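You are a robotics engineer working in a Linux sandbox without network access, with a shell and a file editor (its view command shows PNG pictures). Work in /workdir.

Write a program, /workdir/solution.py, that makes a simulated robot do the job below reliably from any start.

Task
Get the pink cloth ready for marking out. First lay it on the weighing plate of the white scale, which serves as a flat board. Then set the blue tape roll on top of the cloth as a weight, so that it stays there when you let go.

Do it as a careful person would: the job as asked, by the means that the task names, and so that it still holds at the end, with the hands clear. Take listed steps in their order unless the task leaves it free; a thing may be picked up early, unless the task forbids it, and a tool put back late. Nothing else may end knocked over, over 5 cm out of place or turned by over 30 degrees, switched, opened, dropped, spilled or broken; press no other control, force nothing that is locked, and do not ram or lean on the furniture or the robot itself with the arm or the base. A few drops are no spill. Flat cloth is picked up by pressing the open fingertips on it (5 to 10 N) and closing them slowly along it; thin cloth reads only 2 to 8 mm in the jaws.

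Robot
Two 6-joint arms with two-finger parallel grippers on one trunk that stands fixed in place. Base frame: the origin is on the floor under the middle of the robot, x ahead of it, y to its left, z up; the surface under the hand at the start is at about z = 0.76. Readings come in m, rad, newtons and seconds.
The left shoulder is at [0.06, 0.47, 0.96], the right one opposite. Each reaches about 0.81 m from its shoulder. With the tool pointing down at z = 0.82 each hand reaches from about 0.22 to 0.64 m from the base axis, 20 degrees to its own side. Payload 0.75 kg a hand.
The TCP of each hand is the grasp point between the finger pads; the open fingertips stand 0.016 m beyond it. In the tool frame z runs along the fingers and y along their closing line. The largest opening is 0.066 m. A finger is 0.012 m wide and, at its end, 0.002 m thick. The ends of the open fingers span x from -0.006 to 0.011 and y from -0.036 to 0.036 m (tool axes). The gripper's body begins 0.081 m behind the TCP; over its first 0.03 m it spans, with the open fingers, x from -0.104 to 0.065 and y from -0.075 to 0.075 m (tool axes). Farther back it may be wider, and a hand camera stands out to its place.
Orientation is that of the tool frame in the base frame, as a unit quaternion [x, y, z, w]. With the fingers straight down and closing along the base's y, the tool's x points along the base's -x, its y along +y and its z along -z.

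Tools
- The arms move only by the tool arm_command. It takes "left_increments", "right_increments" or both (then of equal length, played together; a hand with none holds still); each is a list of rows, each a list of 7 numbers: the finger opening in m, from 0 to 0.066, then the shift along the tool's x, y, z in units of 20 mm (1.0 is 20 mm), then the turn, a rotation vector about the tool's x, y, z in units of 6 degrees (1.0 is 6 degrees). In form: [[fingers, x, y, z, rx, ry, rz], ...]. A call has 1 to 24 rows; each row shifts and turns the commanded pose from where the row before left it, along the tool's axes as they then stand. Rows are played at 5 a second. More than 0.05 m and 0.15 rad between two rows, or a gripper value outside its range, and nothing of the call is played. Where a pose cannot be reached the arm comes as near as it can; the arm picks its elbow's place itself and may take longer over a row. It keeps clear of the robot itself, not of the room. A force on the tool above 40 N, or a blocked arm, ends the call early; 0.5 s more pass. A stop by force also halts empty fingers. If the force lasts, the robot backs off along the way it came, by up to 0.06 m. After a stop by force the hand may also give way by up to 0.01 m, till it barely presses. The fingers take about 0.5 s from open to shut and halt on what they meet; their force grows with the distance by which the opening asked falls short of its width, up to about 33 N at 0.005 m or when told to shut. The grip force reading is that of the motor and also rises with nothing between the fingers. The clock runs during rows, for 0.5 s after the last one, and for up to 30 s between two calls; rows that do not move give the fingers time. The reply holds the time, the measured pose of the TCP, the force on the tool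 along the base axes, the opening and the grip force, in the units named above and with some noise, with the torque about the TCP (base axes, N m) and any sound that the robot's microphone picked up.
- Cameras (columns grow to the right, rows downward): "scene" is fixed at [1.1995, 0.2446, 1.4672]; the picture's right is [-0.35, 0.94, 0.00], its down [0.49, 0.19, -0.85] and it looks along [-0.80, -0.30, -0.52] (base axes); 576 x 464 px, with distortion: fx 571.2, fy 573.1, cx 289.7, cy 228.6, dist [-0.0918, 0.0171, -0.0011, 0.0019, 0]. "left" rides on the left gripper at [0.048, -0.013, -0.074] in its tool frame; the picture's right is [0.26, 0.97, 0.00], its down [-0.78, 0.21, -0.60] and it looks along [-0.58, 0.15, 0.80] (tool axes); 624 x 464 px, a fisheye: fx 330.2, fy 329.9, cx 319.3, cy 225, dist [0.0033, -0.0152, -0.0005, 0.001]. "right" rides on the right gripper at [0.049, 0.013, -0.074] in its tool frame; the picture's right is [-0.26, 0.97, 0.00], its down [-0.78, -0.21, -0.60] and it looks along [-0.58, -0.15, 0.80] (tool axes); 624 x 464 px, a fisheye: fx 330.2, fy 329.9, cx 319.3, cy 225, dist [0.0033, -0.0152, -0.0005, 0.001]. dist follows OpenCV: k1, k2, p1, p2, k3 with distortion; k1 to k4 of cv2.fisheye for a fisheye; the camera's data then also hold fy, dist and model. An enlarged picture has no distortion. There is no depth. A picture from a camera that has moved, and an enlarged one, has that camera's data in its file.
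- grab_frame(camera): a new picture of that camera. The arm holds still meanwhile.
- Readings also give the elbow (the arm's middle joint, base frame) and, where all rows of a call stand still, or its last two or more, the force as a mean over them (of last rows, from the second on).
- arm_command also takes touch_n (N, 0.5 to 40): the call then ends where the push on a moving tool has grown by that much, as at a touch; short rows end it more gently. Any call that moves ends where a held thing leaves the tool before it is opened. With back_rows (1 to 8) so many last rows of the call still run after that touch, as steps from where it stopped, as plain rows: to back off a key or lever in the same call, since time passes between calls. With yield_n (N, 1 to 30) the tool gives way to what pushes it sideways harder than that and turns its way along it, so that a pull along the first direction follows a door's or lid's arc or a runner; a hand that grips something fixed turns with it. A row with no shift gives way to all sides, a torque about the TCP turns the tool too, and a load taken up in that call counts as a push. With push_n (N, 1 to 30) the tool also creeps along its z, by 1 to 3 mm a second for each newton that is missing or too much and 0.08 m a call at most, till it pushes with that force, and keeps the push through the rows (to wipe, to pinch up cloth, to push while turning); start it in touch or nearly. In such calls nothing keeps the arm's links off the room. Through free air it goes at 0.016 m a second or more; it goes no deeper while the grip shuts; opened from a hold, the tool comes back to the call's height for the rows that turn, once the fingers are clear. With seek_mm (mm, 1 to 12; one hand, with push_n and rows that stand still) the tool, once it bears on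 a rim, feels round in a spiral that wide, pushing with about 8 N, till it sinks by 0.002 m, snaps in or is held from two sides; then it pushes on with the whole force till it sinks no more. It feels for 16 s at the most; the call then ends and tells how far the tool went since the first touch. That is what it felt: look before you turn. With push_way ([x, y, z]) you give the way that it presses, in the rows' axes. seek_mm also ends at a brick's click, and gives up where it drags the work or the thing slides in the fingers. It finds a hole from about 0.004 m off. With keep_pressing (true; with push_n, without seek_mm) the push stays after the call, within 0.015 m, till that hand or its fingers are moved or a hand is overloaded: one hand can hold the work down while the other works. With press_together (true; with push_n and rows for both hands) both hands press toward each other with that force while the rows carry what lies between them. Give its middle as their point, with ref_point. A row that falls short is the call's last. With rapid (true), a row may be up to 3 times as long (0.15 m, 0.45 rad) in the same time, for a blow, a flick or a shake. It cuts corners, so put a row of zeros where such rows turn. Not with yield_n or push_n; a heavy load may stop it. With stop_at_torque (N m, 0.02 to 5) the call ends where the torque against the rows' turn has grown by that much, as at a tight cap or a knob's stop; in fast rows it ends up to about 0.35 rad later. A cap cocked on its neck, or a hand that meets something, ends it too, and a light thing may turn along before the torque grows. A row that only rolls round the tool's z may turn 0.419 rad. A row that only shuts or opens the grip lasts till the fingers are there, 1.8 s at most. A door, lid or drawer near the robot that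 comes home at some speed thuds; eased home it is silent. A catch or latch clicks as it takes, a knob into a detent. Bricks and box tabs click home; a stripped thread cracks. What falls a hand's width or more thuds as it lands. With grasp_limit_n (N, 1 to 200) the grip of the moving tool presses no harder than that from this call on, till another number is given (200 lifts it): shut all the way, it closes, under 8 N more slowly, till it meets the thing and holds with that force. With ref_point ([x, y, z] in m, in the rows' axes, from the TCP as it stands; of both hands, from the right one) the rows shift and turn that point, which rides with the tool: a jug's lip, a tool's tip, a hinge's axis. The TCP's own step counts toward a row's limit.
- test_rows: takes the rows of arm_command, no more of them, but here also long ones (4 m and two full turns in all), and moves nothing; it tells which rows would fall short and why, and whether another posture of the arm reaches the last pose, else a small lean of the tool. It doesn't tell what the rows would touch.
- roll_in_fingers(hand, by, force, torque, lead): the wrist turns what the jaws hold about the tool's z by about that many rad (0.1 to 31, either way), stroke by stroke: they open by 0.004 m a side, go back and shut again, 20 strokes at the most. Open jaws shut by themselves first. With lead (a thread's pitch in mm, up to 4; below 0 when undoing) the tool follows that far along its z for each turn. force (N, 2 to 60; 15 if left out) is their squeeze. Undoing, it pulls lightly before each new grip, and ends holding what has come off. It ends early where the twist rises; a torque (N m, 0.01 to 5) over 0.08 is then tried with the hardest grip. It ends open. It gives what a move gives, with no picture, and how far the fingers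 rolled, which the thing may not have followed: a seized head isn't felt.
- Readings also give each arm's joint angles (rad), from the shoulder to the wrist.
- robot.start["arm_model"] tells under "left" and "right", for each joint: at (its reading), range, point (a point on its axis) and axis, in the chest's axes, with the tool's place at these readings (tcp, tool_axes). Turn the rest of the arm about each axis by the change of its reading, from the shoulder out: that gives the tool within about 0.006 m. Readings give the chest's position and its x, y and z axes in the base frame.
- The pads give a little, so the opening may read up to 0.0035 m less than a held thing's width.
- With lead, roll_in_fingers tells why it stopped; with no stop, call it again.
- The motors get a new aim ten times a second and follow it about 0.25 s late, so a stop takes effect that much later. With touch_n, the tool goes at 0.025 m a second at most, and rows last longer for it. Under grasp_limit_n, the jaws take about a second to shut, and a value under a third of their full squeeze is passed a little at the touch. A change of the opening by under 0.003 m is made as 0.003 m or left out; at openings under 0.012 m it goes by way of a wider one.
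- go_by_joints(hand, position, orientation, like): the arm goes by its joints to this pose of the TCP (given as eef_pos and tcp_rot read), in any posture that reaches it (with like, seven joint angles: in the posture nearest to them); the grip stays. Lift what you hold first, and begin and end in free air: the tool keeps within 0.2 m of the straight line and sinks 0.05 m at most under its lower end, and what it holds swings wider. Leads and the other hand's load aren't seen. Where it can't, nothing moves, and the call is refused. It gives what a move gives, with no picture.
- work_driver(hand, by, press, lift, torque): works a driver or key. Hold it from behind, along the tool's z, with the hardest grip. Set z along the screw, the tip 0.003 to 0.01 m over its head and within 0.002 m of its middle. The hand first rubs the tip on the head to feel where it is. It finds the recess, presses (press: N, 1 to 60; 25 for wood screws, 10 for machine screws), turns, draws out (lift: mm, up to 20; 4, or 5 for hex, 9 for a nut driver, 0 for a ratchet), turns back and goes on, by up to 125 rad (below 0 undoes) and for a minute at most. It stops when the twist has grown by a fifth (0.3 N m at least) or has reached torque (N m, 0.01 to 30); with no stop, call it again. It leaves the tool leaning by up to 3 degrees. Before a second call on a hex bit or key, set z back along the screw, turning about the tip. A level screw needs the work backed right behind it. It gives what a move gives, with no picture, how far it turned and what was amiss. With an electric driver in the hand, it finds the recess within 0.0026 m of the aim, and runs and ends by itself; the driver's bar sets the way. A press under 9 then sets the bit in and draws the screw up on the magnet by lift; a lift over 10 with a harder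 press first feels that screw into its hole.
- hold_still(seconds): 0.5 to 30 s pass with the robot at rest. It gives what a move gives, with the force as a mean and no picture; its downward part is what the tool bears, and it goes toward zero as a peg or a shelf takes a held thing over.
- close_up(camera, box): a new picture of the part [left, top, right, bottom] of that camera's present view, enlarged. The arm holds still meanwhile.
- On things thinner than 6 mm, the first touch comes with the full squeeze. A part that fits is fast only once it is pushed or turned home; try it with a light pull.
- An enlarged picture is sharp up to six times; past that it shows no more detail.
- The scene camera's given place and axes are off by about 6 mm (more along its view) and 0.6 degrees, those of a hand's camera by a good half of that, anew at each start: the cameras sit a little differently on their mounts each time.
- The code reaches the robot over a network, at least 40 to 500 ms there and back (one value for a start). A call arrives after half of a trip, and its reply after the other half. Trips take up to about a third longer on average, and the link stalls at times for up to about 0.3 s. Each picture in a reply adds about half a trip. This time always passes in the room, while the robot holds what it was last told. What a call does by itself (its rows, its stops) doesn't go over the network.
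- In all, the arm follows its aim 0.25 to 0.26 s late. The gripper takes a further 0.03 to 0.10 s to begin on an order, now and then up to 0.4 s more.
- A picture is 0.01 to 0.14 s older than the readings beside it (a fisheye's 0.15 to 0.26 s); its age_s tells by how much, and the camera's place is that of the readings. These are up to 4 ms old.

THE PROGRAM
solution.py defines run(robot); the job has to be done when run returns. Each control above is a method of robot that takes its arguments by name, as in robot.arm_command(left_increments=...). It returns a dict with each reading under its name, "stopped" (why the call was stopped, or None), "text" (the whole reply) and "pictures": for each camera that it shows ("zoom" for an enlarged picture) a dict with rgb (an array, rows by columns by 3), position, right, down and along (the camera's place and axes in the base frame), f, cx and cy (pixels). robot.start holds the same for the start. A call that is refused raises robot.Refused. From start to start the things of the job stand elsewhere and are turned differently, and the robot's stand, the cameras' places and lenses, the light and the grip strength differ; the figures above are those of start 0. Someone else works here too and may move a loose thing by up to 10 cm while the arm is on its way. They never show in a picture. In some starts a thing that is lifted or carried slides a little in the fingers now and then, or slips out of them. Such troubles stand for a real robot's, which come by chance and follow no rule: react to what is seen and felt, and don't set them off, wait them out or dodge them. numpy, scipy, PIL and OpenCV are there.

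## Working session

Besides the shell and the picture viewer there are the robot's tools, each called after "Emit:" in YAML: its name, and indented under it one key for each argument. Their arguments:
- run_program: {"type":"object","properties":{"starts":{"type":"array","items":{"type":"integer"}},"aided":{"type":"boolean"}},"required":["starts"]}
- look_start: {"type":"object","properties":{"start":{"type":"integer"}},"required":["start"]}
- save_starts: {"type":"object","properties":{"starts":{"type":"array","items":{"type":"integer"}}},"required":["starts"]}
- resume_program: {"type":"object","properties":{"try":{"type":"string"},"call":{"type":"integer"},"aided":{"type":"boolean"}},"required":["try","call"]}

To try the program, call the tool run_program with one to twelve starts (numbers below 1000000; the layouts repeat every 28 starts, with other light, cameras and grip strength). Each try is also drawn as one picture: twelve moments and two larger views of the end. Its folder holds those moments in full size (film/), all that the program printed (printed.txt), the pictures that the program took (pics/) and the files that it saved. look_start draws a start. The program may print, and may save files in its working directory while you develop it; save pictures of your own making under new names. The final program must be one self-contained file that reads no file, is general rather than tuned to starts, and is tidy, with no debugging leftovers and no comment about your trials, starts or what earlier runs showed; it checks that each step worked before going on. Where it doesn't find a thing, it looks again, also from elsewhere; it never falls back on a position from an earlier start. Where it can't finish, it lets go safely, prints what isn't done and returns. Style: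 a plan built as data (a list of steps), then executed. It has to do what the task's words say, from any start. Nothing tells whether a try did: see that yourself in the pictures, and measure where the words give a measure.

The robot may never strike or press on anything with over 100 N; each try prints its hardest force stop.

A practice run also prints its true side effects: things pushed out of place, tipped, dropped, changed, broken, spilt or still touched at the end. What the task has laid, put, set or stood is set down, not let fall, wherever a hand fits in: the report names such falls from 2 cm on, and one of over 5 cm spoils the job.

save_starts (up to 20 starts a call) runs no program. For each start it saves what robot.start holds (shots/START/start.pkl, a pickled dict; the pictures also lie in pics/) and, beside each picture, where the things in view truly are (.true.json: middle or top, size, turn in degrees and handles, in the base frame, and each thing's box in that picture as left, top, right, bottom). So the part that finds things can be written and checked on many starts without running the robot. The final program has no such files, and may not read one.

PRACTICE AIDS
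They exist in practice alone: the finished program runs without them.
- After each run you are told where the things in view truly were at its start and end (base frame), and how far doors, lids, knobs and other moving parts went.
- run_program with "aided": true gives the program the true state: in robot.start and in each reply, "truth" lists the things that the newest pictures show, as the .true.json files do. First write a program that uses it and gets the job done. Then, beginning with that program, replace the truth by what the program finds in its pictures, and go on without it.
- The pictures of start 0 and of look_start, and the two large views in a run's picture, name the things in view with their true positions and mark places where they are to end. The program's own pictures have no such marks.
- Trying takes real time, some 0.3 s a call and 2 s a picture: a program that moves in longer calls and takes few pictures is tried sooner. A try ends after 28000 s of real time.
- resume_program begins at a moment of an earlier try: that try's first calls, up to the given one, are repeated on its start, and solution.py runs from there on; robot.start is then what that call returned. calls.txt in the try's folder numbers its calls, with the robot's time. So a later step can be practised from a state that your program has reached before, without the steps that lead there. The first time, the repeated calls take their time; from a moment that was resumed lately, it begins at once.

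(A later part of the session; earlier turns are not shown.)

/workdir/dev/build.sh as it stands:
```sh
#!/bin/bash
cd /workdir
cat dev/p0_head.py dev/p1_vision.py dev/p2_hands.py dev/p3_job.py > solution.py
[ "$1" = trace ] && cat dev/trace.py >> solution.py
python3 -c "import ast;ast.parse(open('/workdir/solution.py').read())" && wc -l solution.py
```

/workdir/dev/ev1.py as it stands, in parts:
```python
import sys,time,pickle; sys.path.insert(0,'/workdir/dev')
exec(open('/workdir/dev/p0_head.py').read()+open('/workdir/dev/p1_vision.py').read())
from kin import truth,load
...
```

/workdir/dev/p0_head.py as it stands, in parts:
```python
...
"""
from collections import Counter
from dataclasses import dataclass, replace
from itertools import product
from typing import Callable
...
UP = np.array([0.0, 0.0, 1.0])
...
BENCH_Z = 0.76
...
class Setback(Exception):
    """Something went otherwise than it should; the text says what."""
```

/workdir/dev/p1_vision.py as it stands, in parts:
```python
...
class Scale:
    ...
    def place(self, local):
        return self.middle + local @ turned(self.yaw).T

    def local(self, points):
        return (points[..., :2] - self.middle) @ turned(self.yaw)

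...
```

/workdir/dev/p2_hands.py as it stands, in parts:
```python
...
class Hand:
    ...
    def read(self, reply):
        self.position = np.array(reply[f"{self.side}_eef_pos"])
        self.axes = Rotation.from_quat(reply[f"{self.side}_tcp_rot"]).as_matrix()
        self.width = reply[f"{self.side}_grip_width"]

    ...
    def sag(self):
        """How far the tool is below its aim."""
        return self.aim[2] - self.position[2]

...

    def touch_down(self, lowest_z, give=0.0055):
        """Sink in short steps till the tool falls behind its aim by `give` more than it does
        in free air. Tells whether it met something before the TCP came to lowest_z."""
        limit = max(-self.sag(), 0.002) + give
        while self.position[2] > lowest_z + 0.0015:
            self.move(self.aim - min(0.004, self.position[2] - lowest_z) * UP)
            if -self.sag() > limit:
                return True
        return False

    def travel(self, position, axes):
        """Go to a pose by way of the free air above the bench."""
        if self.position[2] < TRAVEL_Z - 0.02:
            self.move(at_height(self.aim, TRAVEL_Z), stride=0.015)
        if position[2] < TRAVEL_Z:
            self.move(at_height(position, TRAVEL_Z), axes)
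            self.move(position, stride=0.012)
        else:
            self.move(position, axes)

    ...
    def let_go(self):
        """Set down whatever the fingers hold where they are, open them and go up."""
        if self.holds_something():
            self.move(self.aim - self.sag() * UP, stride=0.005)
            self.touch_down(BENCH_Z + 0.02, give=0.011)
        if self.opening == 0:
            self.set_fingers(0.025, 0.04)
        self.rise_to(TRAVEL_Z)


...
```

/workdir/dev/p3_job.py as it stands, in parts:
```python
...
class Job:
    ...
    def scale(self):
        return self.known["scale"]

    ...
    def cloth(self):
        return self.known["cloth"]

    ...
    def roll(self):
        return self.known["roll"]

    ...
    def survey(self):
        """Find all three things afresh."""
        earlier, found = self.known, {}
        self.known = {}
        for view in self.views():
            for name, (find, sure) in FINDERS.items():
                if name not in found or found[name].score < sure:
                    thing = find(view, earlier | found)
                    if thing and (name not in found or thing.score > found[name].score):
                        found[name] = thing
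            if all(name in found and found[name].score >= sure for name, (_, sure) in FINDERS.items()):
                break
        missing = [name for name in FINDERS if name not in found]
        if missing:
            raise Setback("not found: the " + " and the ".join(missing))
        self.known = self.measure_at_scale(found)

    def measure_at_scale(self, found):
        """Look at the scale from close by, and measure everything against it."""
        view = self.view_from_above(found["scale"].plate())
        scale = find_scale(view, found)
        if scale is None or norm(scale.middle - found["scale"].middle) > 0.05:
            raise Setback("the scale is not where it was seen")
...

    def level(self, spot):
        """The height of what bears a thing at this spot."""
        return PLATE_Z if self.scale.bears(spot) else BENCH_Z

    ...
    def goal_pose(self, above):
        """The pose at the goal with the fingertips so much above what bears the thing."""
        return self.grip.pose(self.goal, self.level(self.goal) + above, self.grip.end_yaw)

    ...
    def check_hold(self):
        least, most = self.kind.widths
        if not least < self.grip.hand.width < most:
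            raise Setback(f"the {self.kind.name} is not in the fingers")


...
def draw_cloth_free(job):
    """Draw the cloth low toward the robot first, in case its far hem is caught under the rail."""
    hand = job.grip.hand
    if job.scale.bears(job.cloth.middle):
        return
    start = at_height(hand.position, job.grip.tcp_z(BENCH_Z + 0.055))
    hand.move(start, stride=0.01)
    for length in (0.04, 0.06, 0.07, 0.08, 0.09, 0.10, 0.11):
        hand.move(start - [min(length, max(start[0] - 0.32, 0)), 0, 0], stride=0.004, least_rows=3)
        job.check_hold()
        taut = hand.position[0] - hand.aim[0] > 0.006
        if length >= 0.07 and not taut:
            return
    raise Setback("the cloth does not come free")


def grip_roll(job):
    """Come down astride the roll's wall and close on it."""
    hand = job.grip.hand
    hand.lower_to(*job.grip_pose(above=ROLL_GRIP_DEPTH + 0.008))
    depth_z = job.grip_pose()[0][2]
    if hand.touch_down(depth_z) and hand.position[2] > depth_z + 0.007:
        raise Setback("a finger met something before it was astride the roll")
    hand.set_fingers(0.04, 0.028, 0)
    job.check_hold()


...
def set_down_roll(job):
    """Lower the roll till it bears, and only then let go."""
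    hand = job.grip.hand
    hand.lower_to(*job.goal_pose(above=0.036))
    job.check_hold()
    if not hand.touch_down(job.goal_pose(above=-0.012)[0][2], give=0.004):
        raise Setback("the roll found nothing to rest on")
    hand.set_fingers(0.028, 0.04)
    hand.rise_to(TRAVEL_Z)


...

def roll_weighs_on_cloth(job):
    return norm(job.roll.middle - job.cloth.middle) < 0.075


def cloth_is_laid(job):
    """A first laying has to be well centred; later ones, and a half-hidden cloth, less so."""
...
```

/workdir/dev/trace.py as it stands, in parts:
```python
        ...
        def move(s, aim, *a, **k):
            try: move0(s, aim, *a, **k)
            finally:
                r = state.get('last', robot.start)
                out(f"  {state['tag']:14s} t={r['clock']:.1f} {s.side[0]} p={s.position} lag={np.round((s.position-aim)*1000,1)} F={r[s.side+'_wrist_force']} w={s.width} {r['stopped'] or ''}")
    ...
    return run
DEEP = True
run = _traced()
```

```bash
cd /workdir; cut -c1-170 runs/010_start12/trace.txt
```

```text
  survey         t=3.1 l p=[0.3    0.3597 0.9992] lag=[ 0.  -0.3 -0.8] F=[11.0, -5.5, 4.9] w=0.066 
  survey         t=4.7 r p=[ 0.3015 -0.3564  0.9967] lag=[ 1.5  3.6 -3.3] F=[11.0, 6.5, 3.3] w=0.066 
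    see scene scale [6.2 6.1] s=0.97 [-0.  0. -2.] [-0.1 -0.4 -0. ]
    see scene cloth [5.  5.9] s=1.00 [-0.  0. -2.] [-0.1 -0.4 -0. ]
    see scene roll [1.3 6.1] s=0.76 z=0.785 sl=[-0.1  0. ] [ 0.  0. -1.] [-0.1 -0.3 -0. ]
  survey         t=8.8 r p=[ 0.3445 -0.0856  1.0005] lag=[ 2.5 -4.1  0.5] F=[-11.7, -16.5, -6.3] w=0.066 
    see right scale [-1.8  3.6] s=1.14 [-0.  0.  1.] [-0.3 -0.2  0. ]
SURVEY scale [0.9 4.8] s=1.14 | cloth [-0.3  4.6] s=1.00 | roll [-4.   4.9] s=0.76 z=0.785 sl=[-0.1  0. ]
  est cloth-plate [  88. -191.] roll-cloth [-169.   -4.]
  TRUE cloth-plate [  89. -191.    0.] open 0.31 roll-cloth [-165.   -4.   -6.] tilt 0 corners [[143.0, -188.0, -18.0], [81.0, -122.0, -17.0], [30.0, -215.0, -2.0], [80.0
>>> Working so that the cloth lies on the weighing plate.
  reach_for      t=13.0 r p=[ 0.4351 -0.2251  0.9105] lag=[-0.4  0.7 -9.5] F=[15.0, 10.1, -1.1] w=0.066 
  reach_for      t=14.5 r p=[ 0.4384 -0.2237  0.8863] lag=[2.9 2.1 7. ] F=[2.3, 0.5, 6.1] w=0.066 
    see right cloth [0.9 5.5] s=1.00 [0. 0. 0.] [0. 0. 0.]
GRIP right [12. 33. 54.] 0 0.5 cloth [0.3 5. ] s=1.00
  pinch_cloth    t=17.9 r p=[ 0.4772 -0.1985  0.8465] lag=[-2.7 -1.6  3.6] F=[-14.2, -9.5, 0.7] w=0.066 
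  pinch_cloth    t=19.3 r p=[ 0.4815 -0.1956  0.8175] lag=[1.6 1.3 6.6] F=[1.6, 2.7, 6.2] w=0.066 
  pinch_cloth    t=21.0 r p=[ 0.4805 -0.1961  0.7959] lag=[2.2 2.1 6.5] F=[3.8, 1.7, 6.4] w=0.066 
  pinch_cloth    t=21.9 r p=[ 0.4803 -0.1963  0.7925] lag=[2.  1.9 7.1] F=[3.2, 1.2, 6.2] w=0.066 
  pinch_cloth    t=22.7 r p=[ 0.4801 -0.1964  0.7882] lag=[1.8 1.8 6.8] F=[3.6, 1.8, 4.6] w=0.066 
  pinch_cloth    t=23.6 r p=[ 0.4796 -0.1966  0.7842] lag=[1.3 1.6 6.8] F=[3.0, 1.8, 5.4] w=0.066 
  pinch_cloth    t=24.4 r p=[ 0.4795 -0.1967  0.7802] lag=[1.2 1.5 6.8] F=[2.6, 1.3, 6.0] w=0.066 
  pinch_cloth    t=25.3 r p=[ 0.4805 -0.1961  0.7797] lag=[ 2.2  2.1 10.3] F=[-4.3, -3.8, 11.5] w=0.0659 
  pinch_cloth    t=26.2 r p=[ 0.4815 -0.1954  0.7793] lag=[ 3.2  2.8 13.9] F=[-10.6, -7.9, 15.1] w=0.0659 
  pinch_cloth    t=27.8 r p=[ 0.4826 -0.1937  0.7795] lag=[ 4.3  4.5 14.1] F=[-10.8, -6.4, 12.8] w=0.0499 
  pinch_cloth    t=29.2 r p=[ 0.4829 -0.1935  0.7795] lag=[ 4.6  4.7 14.1] F=[-10.8, -7.2, 13.1] w=0.0343 
  pinch_cloth    t=30.7 r p=[ 0.4831 -0.1935  0.7795] lag=[ 4.8  4.7 14.1] F=[-5.2, -4.9, 11.8] w=0.0198 
  pinch_cloth    t=32.6 r p=[ 0.4834 -0.1927  0.7793] lag=[ 5.1  5.5 13.9] F=[-2.8, -1.2, 13.4] w=0.0036 
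HELD pinch_cloth [-2. -6.] 0.772 None None
  draw_cloth_free t=35.0 r p=[ 0.4767 -0.1974  0.8113] lag=[ -6.7  -4.7 -21.6] F=[-0.6, -0.5, -9.4] w=0.0036 
  draw_cloth_free t=37.6 r p=[ 0.4532 -0.205   0.8147] lag=[  9.8 -12.3 -18.2] F=[32.0, 10.0, -16.7] w=0.0036 
  draw_cloth_free t=39.5 r p=[ 0.4221 -0.1939  0.8205] lag=[ -1.3  -1.2 -12.4] F=[14.6, 10.9, -5.0] w=0.0036 
  draw_cloth_free t=40.8 r p=[ 0.4123 -0.1933  0.8214] lag=[ -1.1  -0.6 -11.5] F=[14.4, 9.6, -6.0] w=0.0036 
HELD draw_cloth_free [-2. -3.] 0.802 None None
  carry          t=42.3 r p=[ 0.4087 -0.1958  0.8469] lag=[ -4.7  -3.1 -14.6] F=[-1.6, -0.7, -9.4] w=0.0036 
  carry          t=43.5 r p=[ 0.3944 -0.1614  0.8591] lag=[-0.1 -2.  -5.4] F=[-6.1, -6.1, -3.9] w=0.0036 
  carry          t=44.8 r p=[ 0.3924 -0.1247  0.8577] lag=[ 1.8 -2.7  2.4] F=[-10.8, -13.4, 0.4] w=0.0036 
  carry          t=46.1 r p=[ 0.3926 -0.0863  0.8492] lag=[ 1.5 -2.8  1.6] F=[-10.6, -13.6, 0.0] w=0.0036 
  carry          t=47.4 r p=[ 0.3921 -0.048   0.85  ] lag=[ 0.6 -2.9  1.7] F=[-11.7, -15.9, 0.7] w=0.0036 
  carry          t=48.6 r p=[ 0.3935 -0.0088  0.8493] lag=[ 1.6 -2.1  1. ] F=[-12.4, -18.9, -0.9] w=0.0036 
HELD carry [ 1. -3.] 0.83 None None
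    see scene scale [6.4 6.1] s=0.79 [-0.  0. -3.] [-0.1 -0.4  0. ]
  lay_cloth      t=50.9 r p=[ 0.3954 -0.0057  0.8263] lag=[3.5 1.  6.4] F=[2.7, 3.0, 4.9] w=0.0036 
  lay_cloth      t=52.5 r p=[ 0.3941 -0.0073  0.8051] lag=[5.6 0.4 6.5] F=[2.3, 4.6, 5.6] w=0.0036 
  lay_cloth      t=54.0 r p=[ 0.3945 -0.0073  0.8049] lag=[6.  0.4 6.3] F=[-2.8, -4.9, -0.4] w=0.0196 
  lay_cloth      t=55.5 r p=[ 0.3949 -0.0067  0.805 ] lag=[6.4 1.  6.4] F=[7.4, 10.0, 1.2] w=0.0346 
  lay_cloth      t=57.4 r p=[ 0.3951 -0.0064  0.8047] lag=[6.6 1.3 6.1] F=[7.3, 12.5, 0.9] w=0.0497 
  lay_cloth      t=59.3 r p=[ 0.3956 -0.0061  0.8048] lag=[7.1 1.6 6.2] F=[5.8, 8.4, 1.0] w=0.0657 
  lay_cloth      t=62.4 r p=[ 0.3861 -0.0114  0.8895] lag=[ -2.4  -3.7 -24.3] F=[-0.2, -1.0, -9.0] w=0.0657 
  lay_cloth      t=63.9 r p=[ 0.387  -0.0096  0.9202] lag=[ -1.5  -1.9 -24.1] F=[0.7, -1.2, -8.8] w=0.0657 
  survey         t=67.1 r p=[ 0.3035 -0.358   0.9989] lag=[ 3.5  2.  -1.1] F=[11.2, 5.6, 1.8] w=0.0657 
    see scene scale [6.4 6.2] s=0.95 [-0.  0. -3.] [-0.1 -0.4 -0. ]
    see scene cloth [2.1 6. ] s=1.00 [-0.  0. -3.] [-0.1 -0.4 -0. ]
    see scene roll [1.2 6.1] s=0.76 z=0.785 sl=[-0.1  0. ] [ 0.  0. -1.] [-0.1 -0.3 -0. ]
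  survey         t=70.7 r p=[ 0.344  -0.0846  1.001 ] lag=[ 2. -3.  1.] F=[-11.6, -15.5, -6.7] w=0.0657 
    see right scale [-3.   3.2] s=1.12 [0. 0. 1.] [-0.4  0.1  0. ]
    see right cloth [2.1 6.6] s=1.00 [2. 1. 0.] [-0.3 -0.4  0.8]
SURVEY scale [0.5 4.6] s=1.12 | cloth [2.1 6.6] s=1.00 | roll [-4.7  4.5] s=0.76 z=0.785 sl=[-0.1  0. ]
  est cloth-plate [12. -4.] roll-cloth [ -93. -191.]
  TRUE cloth-plate [10. -6. 13.] open 0.32 roll-cloth [ -86. -189.  -19.] tilt 0 corners [[61.0, 47.0, 1.0], [13.0, 63.0, 2.0], [-38.0, -52.0, 7.0], [23.0, -80.0, 13.0]]
>>> Working so that the tape roll rests on the cloth.
  reach_for      t=74.5 r p=[ 0.3375 -0.2399  0.9158] lag=[ 0.5  1.9 -4.2] F=[10.8, 9.4, -1.3] w=0.0546 
  reach_for      t=76.6 r p=[ 0.3399 -0.2394  0.8543] lag=[2.9 2.4 6.6] F=[2.3, 2.0, 7.1] w=0.0546 
    see right roll [-3.6  3.4] s=0.71 z=0.785 sl=[0. 0.] [-0.  0. -1.] [-0.5  0.3 -0. ]
GRIP right [10. 47. 29.] 0.047 0.3 roll [-4.1  3.9] s=0.71 z=0.785 sl=[0. 0.]
  grip_roll      t=79.7 r p=[ 0.3443 -0.236   0.8284] lag=[-1.  -1.9  2.7] F=[-8.2, -7.1, 4.3] w=0.0546 
  grip_roll      t=81.2 r p=[ 0.3476 -0.232   0.8123] lag=[1.3 0.3 4.3] F=[-2.8, -2.2, 6.2] w=0.0546 
  grip_roll      t=82.0 r p=[ 0.3479 -0.2319  0.8081] lag=[1.6 0.4 4.1] F=[-2.9, -3.3, 5.5] w=0.0546 
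  grip_roll      t=82.9 r p=[ 0.349  -0.2308  0.8055] lag=[2.7 1.5 5.5] F=[2.0, 1.1, 6.1] w=0.0546 
  grip_roll      t=83.8 r p=[ 0.3494 -0.2307  0.8018] lag=[3.1 1.6 5.8] F=[0.7, 0.6, 6.2] w=0.0546 
  grip_roll      t=84.6 r p=[ 0.3494 -0.2305  0.7981] lag=[3.1 1.8 6.1] F=[2.0, 1.8, 6.6] w=0.0546 
  grip_roll      t=85.5 r p=[ 0.3495 -0.2305  0.7952] lag=[3.2 1.8 7.2] F=[2.9, 2.3, 7.1] w=0.0546 
  grip_roll      t=86.4 r p=[ 0.3485 -0.2315  0.7905] lag=[2.2 0.8 6.5] F=[2.1, 0.1, 7.1] w=0.0546 
  grip_roll      t=87.2 r p=[ 0.3483 -0.2313  0.7858] lag=[2.  1.  5.8] F=[0.5, 0.3, 5.8] w=0.0546 
  grip_roll      t=88.1 r p=[ 0.3477 -0.2315  0.7833] lag=[1.4 0.8 5.4] F=[-2.1, -1.6, 6.0] w=0.0546 
  grip_roll      t=89.2 r p=[ 0.3476 -0.2319  0.7822] lag=[1.3 0.4 4.3] F=[-1.8, -1.7, 5.9] w=0.0396 
  grip_roll      t=90.2 r p=[ 0.3482 -0.2315  0.782 ] lag=[1.9 0.8 4.1] F=[-0.3, -0.2, 4.5] w=0.0276 
  grip_roll      t=91.5 r p=[ 0.3478 -0.2317  0.782 ] lag=[1.5 0.6 4.1] F=[-6.1, -5.8, 3.7] w=0.0152 
HELD grip_roll [-2. -4.] 0.773 [0.76, 0.785] 0
  carry          t=93.4 r p=[ 0.3402 -0.2364  0.8092] lag=[ -6.1  -4.1 -11.4] F=[-0.5, -0.8, -11.4] w=0.0152 
  carry          t=94.5 r p=[ 0.3411 -0.2356  0.8254] lag=[ -5.2  -3.3 -10.6] F=[-0.6, -0.5, -11.9] w=0.0152 
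  carry          t=95.7 r p=[ 0.3755 -0.2133  0.8369] lag=[-3.5 -0.6  1.6] F=[-11.7, -6.7, 0.3] w=0.0152 
  carry          t=97.0 r p=[ 0.4068 -0.194   0.8249] lag=[-3.2 -0.2  1.8] F=[-11.4, -9.5, 2.0] w=0.0152 
  carry          t=98.3 r p=[ 0.4192 -0.1656  0.8445] lag=[-2.3 -2.8  0.4] F=[-11.3, -11.0, -0.2] w=0.0152 
  carry          t=99.5 r p=[ 0.4208 -0.1279  0.8507] lag=[-2.2 -2.2  1.4] F=[-13.1, -13.3, 0.2] w=0.0152 
  carry          t=100.8 r p=[ 0.4214 -0.0907  0.8484] lag=[-3.  -2.2  0.2] F=[-12.5, -14.7, -0.5] w=0.0152 
  carry          t=102.0 r p=[ 0.4243 -0.0539  0.8495] lag=[-1.5 -2.8 -0. ] F=[-13.8, -17.2, -1.1] w=0.0152 
HELD carry [-1. -4.] 0.834 [0.82, 0.848] 1
    see scene scale [6.9 6.1] s=0.67 [-0.  0. -3.] [-0.1 -0.4 -0. ]
  set_down_roll  t=103.8 r p=[ 0.4243 -0.0537  0.8478] lag=[-1.5 -2.6  1.1] F=[-8.4, -11.6, 1.3] w=0.0152 
  set_down_roll  t=105.3 r p=[ 0.4256 -0.0524  0.8304] lag=[-1.7 -3.8 -0.1] F=[-11.3, -14.7, 1.7] w=0.0152 
  set_down_roll  t=106.1 r p=[ 0.4259 -0.0518  0.827 ] lag=[-1.4 -3.2  0.5] F=[-9.3, -11.9, 2.8] w=0.0152 
  set_down_roll  t=107.0 r p=[ 0.4263 -0.0513  0.8223] lag=[-1.  -2.7 -0.2] F=[-10.2, -13.5, 0.8] w=0.0152 
  set_down_roll  t=107.9 r p=[ 0.4264 -0.0508  0.8191] lag=[-0.9 -2.2  0.6] F=[-10.3, -13.0, 2.8] w=0.0152 
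  set_down_roll  t=108.8 r p=[ 0.4273 -0.0499  0.8166] lag=[ 0.  -1.3  2.1] F=[-6.0, -7.7, 4.0] w=0.0152 
  set_down_roll  t=109.6 r p=[ 0.4277 -0.0493  0.8134] lag=[ 0.4 -0.7  2.9] F=[-6.6, -7.5, 4.2] w=0.0152 
  set_down_roll  t=110.5 r p=[ 0.4285 -0.0484  0.8109] lag=[1.2 0.2 4.4] F=[-4.9, -6.1, 5.6] w=0.0152 
  set_down_roll  t=111.3 r p=[ 0.4292 -0.0475  0.8095] lag=[1.9 1.1 7. ] F=[-1.2, -0.4, 6.2] w=0.0152 
  set_down_roll  t=112.8 r p=[ 0.4294 -0.0472  0.8094] lag=[2.1 1.4 6.9] F=[5.8, 6.1, 0.2] w=0.0282 
  set_down_roll  t=114.3 r p=[ 0.4292 -0.0476  0.8093] lag=[1.9 1.  6.8] F=[-3.2, -3.8, -1.0] w=0.0402 
  set_down_roll  t=117.3 r p=[ 0.4254 -0.0522  0.8918] lag=[ -1.9  -3.6 -21.4] F=[-1.1, 0.0, -8.8] w=0.0402 
  set_down_roll  t=118.6 r p=[ 0.4254 -0.052   0.9186] lag=[ -1.9  -3.4 -22.8] F=[0.2, -0.7, -9.0] w=0.0402 
  survey         t=121.7 r p=[ 0.3028 -0.3553  0.9993] lag=[ 2.8  4.7 -0.7] F=[11.2, 7.3, 2.2] w=0.0402 
    see scene scale [6.  6.3] s=0.94 [-0.  0. -2.] [-0.1 -0.3 -0. ]
    see scene cloth [14.5  6. ] s=1.00 [-0.  0. -2.] [-0.1 -0.3 -0. ]
    see scene roll [-0.2  8.1] s=0.73 z=0.810 sl=[-1.7  1.1] [ 0. -0. -1.] [-0.  -0.1  0. ]
  survey         t=125.3 r p=[ 0.3413 -0.0865  1.001 ] lag=[-0.4 -5.1  1. ] F=[-11.9, -16.7, -5.0] w=0.0402 
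    see right scale [-3.2  4.2] s=0.98 [ 0. -0.  1.] [-0.1  0.3  0. ]
    see right cloth [ -6.6 -11.2] s=1.00 [3. 0. 0.] [ 0.1 -0.   0.7]
    see right roll [-2.3  3.8] s=0.85 z=0.808 sl=[0.6 1.4] [0. 0. 0.] [-0.1  0.   0.1]
SURVEY scale [-0.6  5.6] s=0.98 | cloth [ -6.6 -11.2] s=1.00 | roll [-2.3  3.8] s=0.85 z=0.808 sl=[0.6 1.4]
  est cloth-plate [  5. -21.] roll-cloth [ 7. 18.]
  TRUE cloth-plate [11. -4.  4.] open 0.36 roll-cloth [ 3.  3. 13.] tilt 1 corners [[66.0, 48.0, 2.0], [1.0, 72.0, 1.0], [-41.0, -47.0, 14.0], [19.0, -83.0, 9.0]]
  survey         t=130.2 r p=[ 0.3016 -0.356   1.    ] lag=[1.6 4.  0. ] F=[11.5, 6.7, 1.6] w=0.0402 
>>> Done: the cloth lies on the plate with the tape roll on it.
```

```bash
cd /workdir && python3 - <<'E'
p='/workdir/dev/p2_hands.py'
s=open(p).read()
a=s.index('    def touch_down'); b=s.index('    def travel')
s=s[:a]+'''    def touch_down(self, lowest_z):
        """Sink in short steps till the tool no longer follows its aim: it then presses with
        some 5 to 10 N. Tells whether that happened before the TCP came to lowest_z."""
        heights = [self.position[2]]
        while heights[-1] > lowest_z + 0.002:
            self.move(self.aim - 0.004 * UP)
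            heights.append(self.position[2])
            stalled = len(heights) > 2 and heights[-3] - heights[-1] < 0.003
            if self.sag() < (-0.008 if stalled else -0.022):
                return True
        return False

'''+s[b:]
s=s.replace("self.touch_down(BENCH_Z + 0.02, give=0.011)","self.touch_down(BENCH_Z + 0.018)")
open(p,'w').write(s)
p='/workdir/dev/p3_job.py'
s=open(p).read()
s=s.replace('''    if not hand.touch_down(job.goal_pose(above=-0.012)[0][2], give=0.004):
''','''    if not hand.touch_down(job.goal_pose(above=-0.025)[0][2]):
''')
s=s.replace('''        self.known = self.measure_at_scale(found)
''','''        self.known = self.measure_at_scale(found)
        if earlier and self.roll_is_on_cloth():
            # The roll hides part of the cloth: keep the cloth's last place while it agrees.
            last = self.scale.place(earlier["scale"].local(earlier["cloth"].middle))
            if norm(last - self.cloth.middle) < 0.03:
                self.cloth.middle = last
''')
s=s.replace('''    def level(self, spot):''','''    def roll_is_on_cloth(self):
        return norm(self.roll.middle - self.cloth.middle) < 0.075

    def level(self, spot):''')
s=s.replace('''def roll_weighs_on_cloth(job):
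    return norm(job.roll.middle - job.cloth.middle) < 0.075


''','').replace('roll_weighs_on_cloth(job)','job.roll_is_on_cloth()')
s=s.replace('''        earlier, found = self.known, {}
        self.known = {}
''','''        earlier, found = self.known, {}
''')
a=s.index('    for length in (0.04'); b=s.index('def grip_roll')
s=s[:a]+'''    for length in np.linspace(0.03, 0.12, 10):
        aim = start - [min(length, max(start[0] - 0.32, 0)), 0, 0]
        with suppress(Setback):
            hand.move(aim, stride=0.004, least_rows=3)
        job.check_hold()
        if length > 0.065 and hand.position[0] - aim[0] < 0.006:
            return
    raise Setback("the cloth does not come free")


'''+s[b:]
open(p,'w').write(s)
p='/workdir/dev/p0_head.py'
s=open(p).read()
s=s.replace("from collections import Counter\n","from collections import Counter\nfrom contextlib import suppress\n")
open(p,'w').write(s)
E
sed -i 's/^DEEP = True/DEEP = False/' dev/trace.py; dev/build.sh trace
cat > dev/summ.py <<'E'
import sys,re,glob
for d in sys.argv[1:]:
    L=open(d+'/trace.txt').read().split('\n'); print('==',d)
    fm=0
    for l in L:
        m=re.search(r'F=\[(.*?)\]',l)
        if m:
            f=sum(float(x)**2 for x in m.group(1).split(','))**.5
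            if f>fm: fm=f; where=l.split()[0]
        if l.startswith('>>> Set') or l.startswith('>>> Not') or l.startswith('>>> The'): print('  ',l[:170])
        if l.startswith('GRIP'): print('  ',re.sub(r' +',' ',l)[:75])
        if l.startswith('  est'): est=re.sub(r' +',' ',l); n=1
        if l.startswith('  TRUE'):
            l=re.sub(r' +',' ',l)
            if abs(float(re.search(r'plate \[ ?(\S+) (\S+)',l).group(2)))<60: print('    ',est,'|',l[:l.index('corners')])
    print('   maxF %.0f in %s'%(fm,where))
E
```

```text
971 solution.py
```

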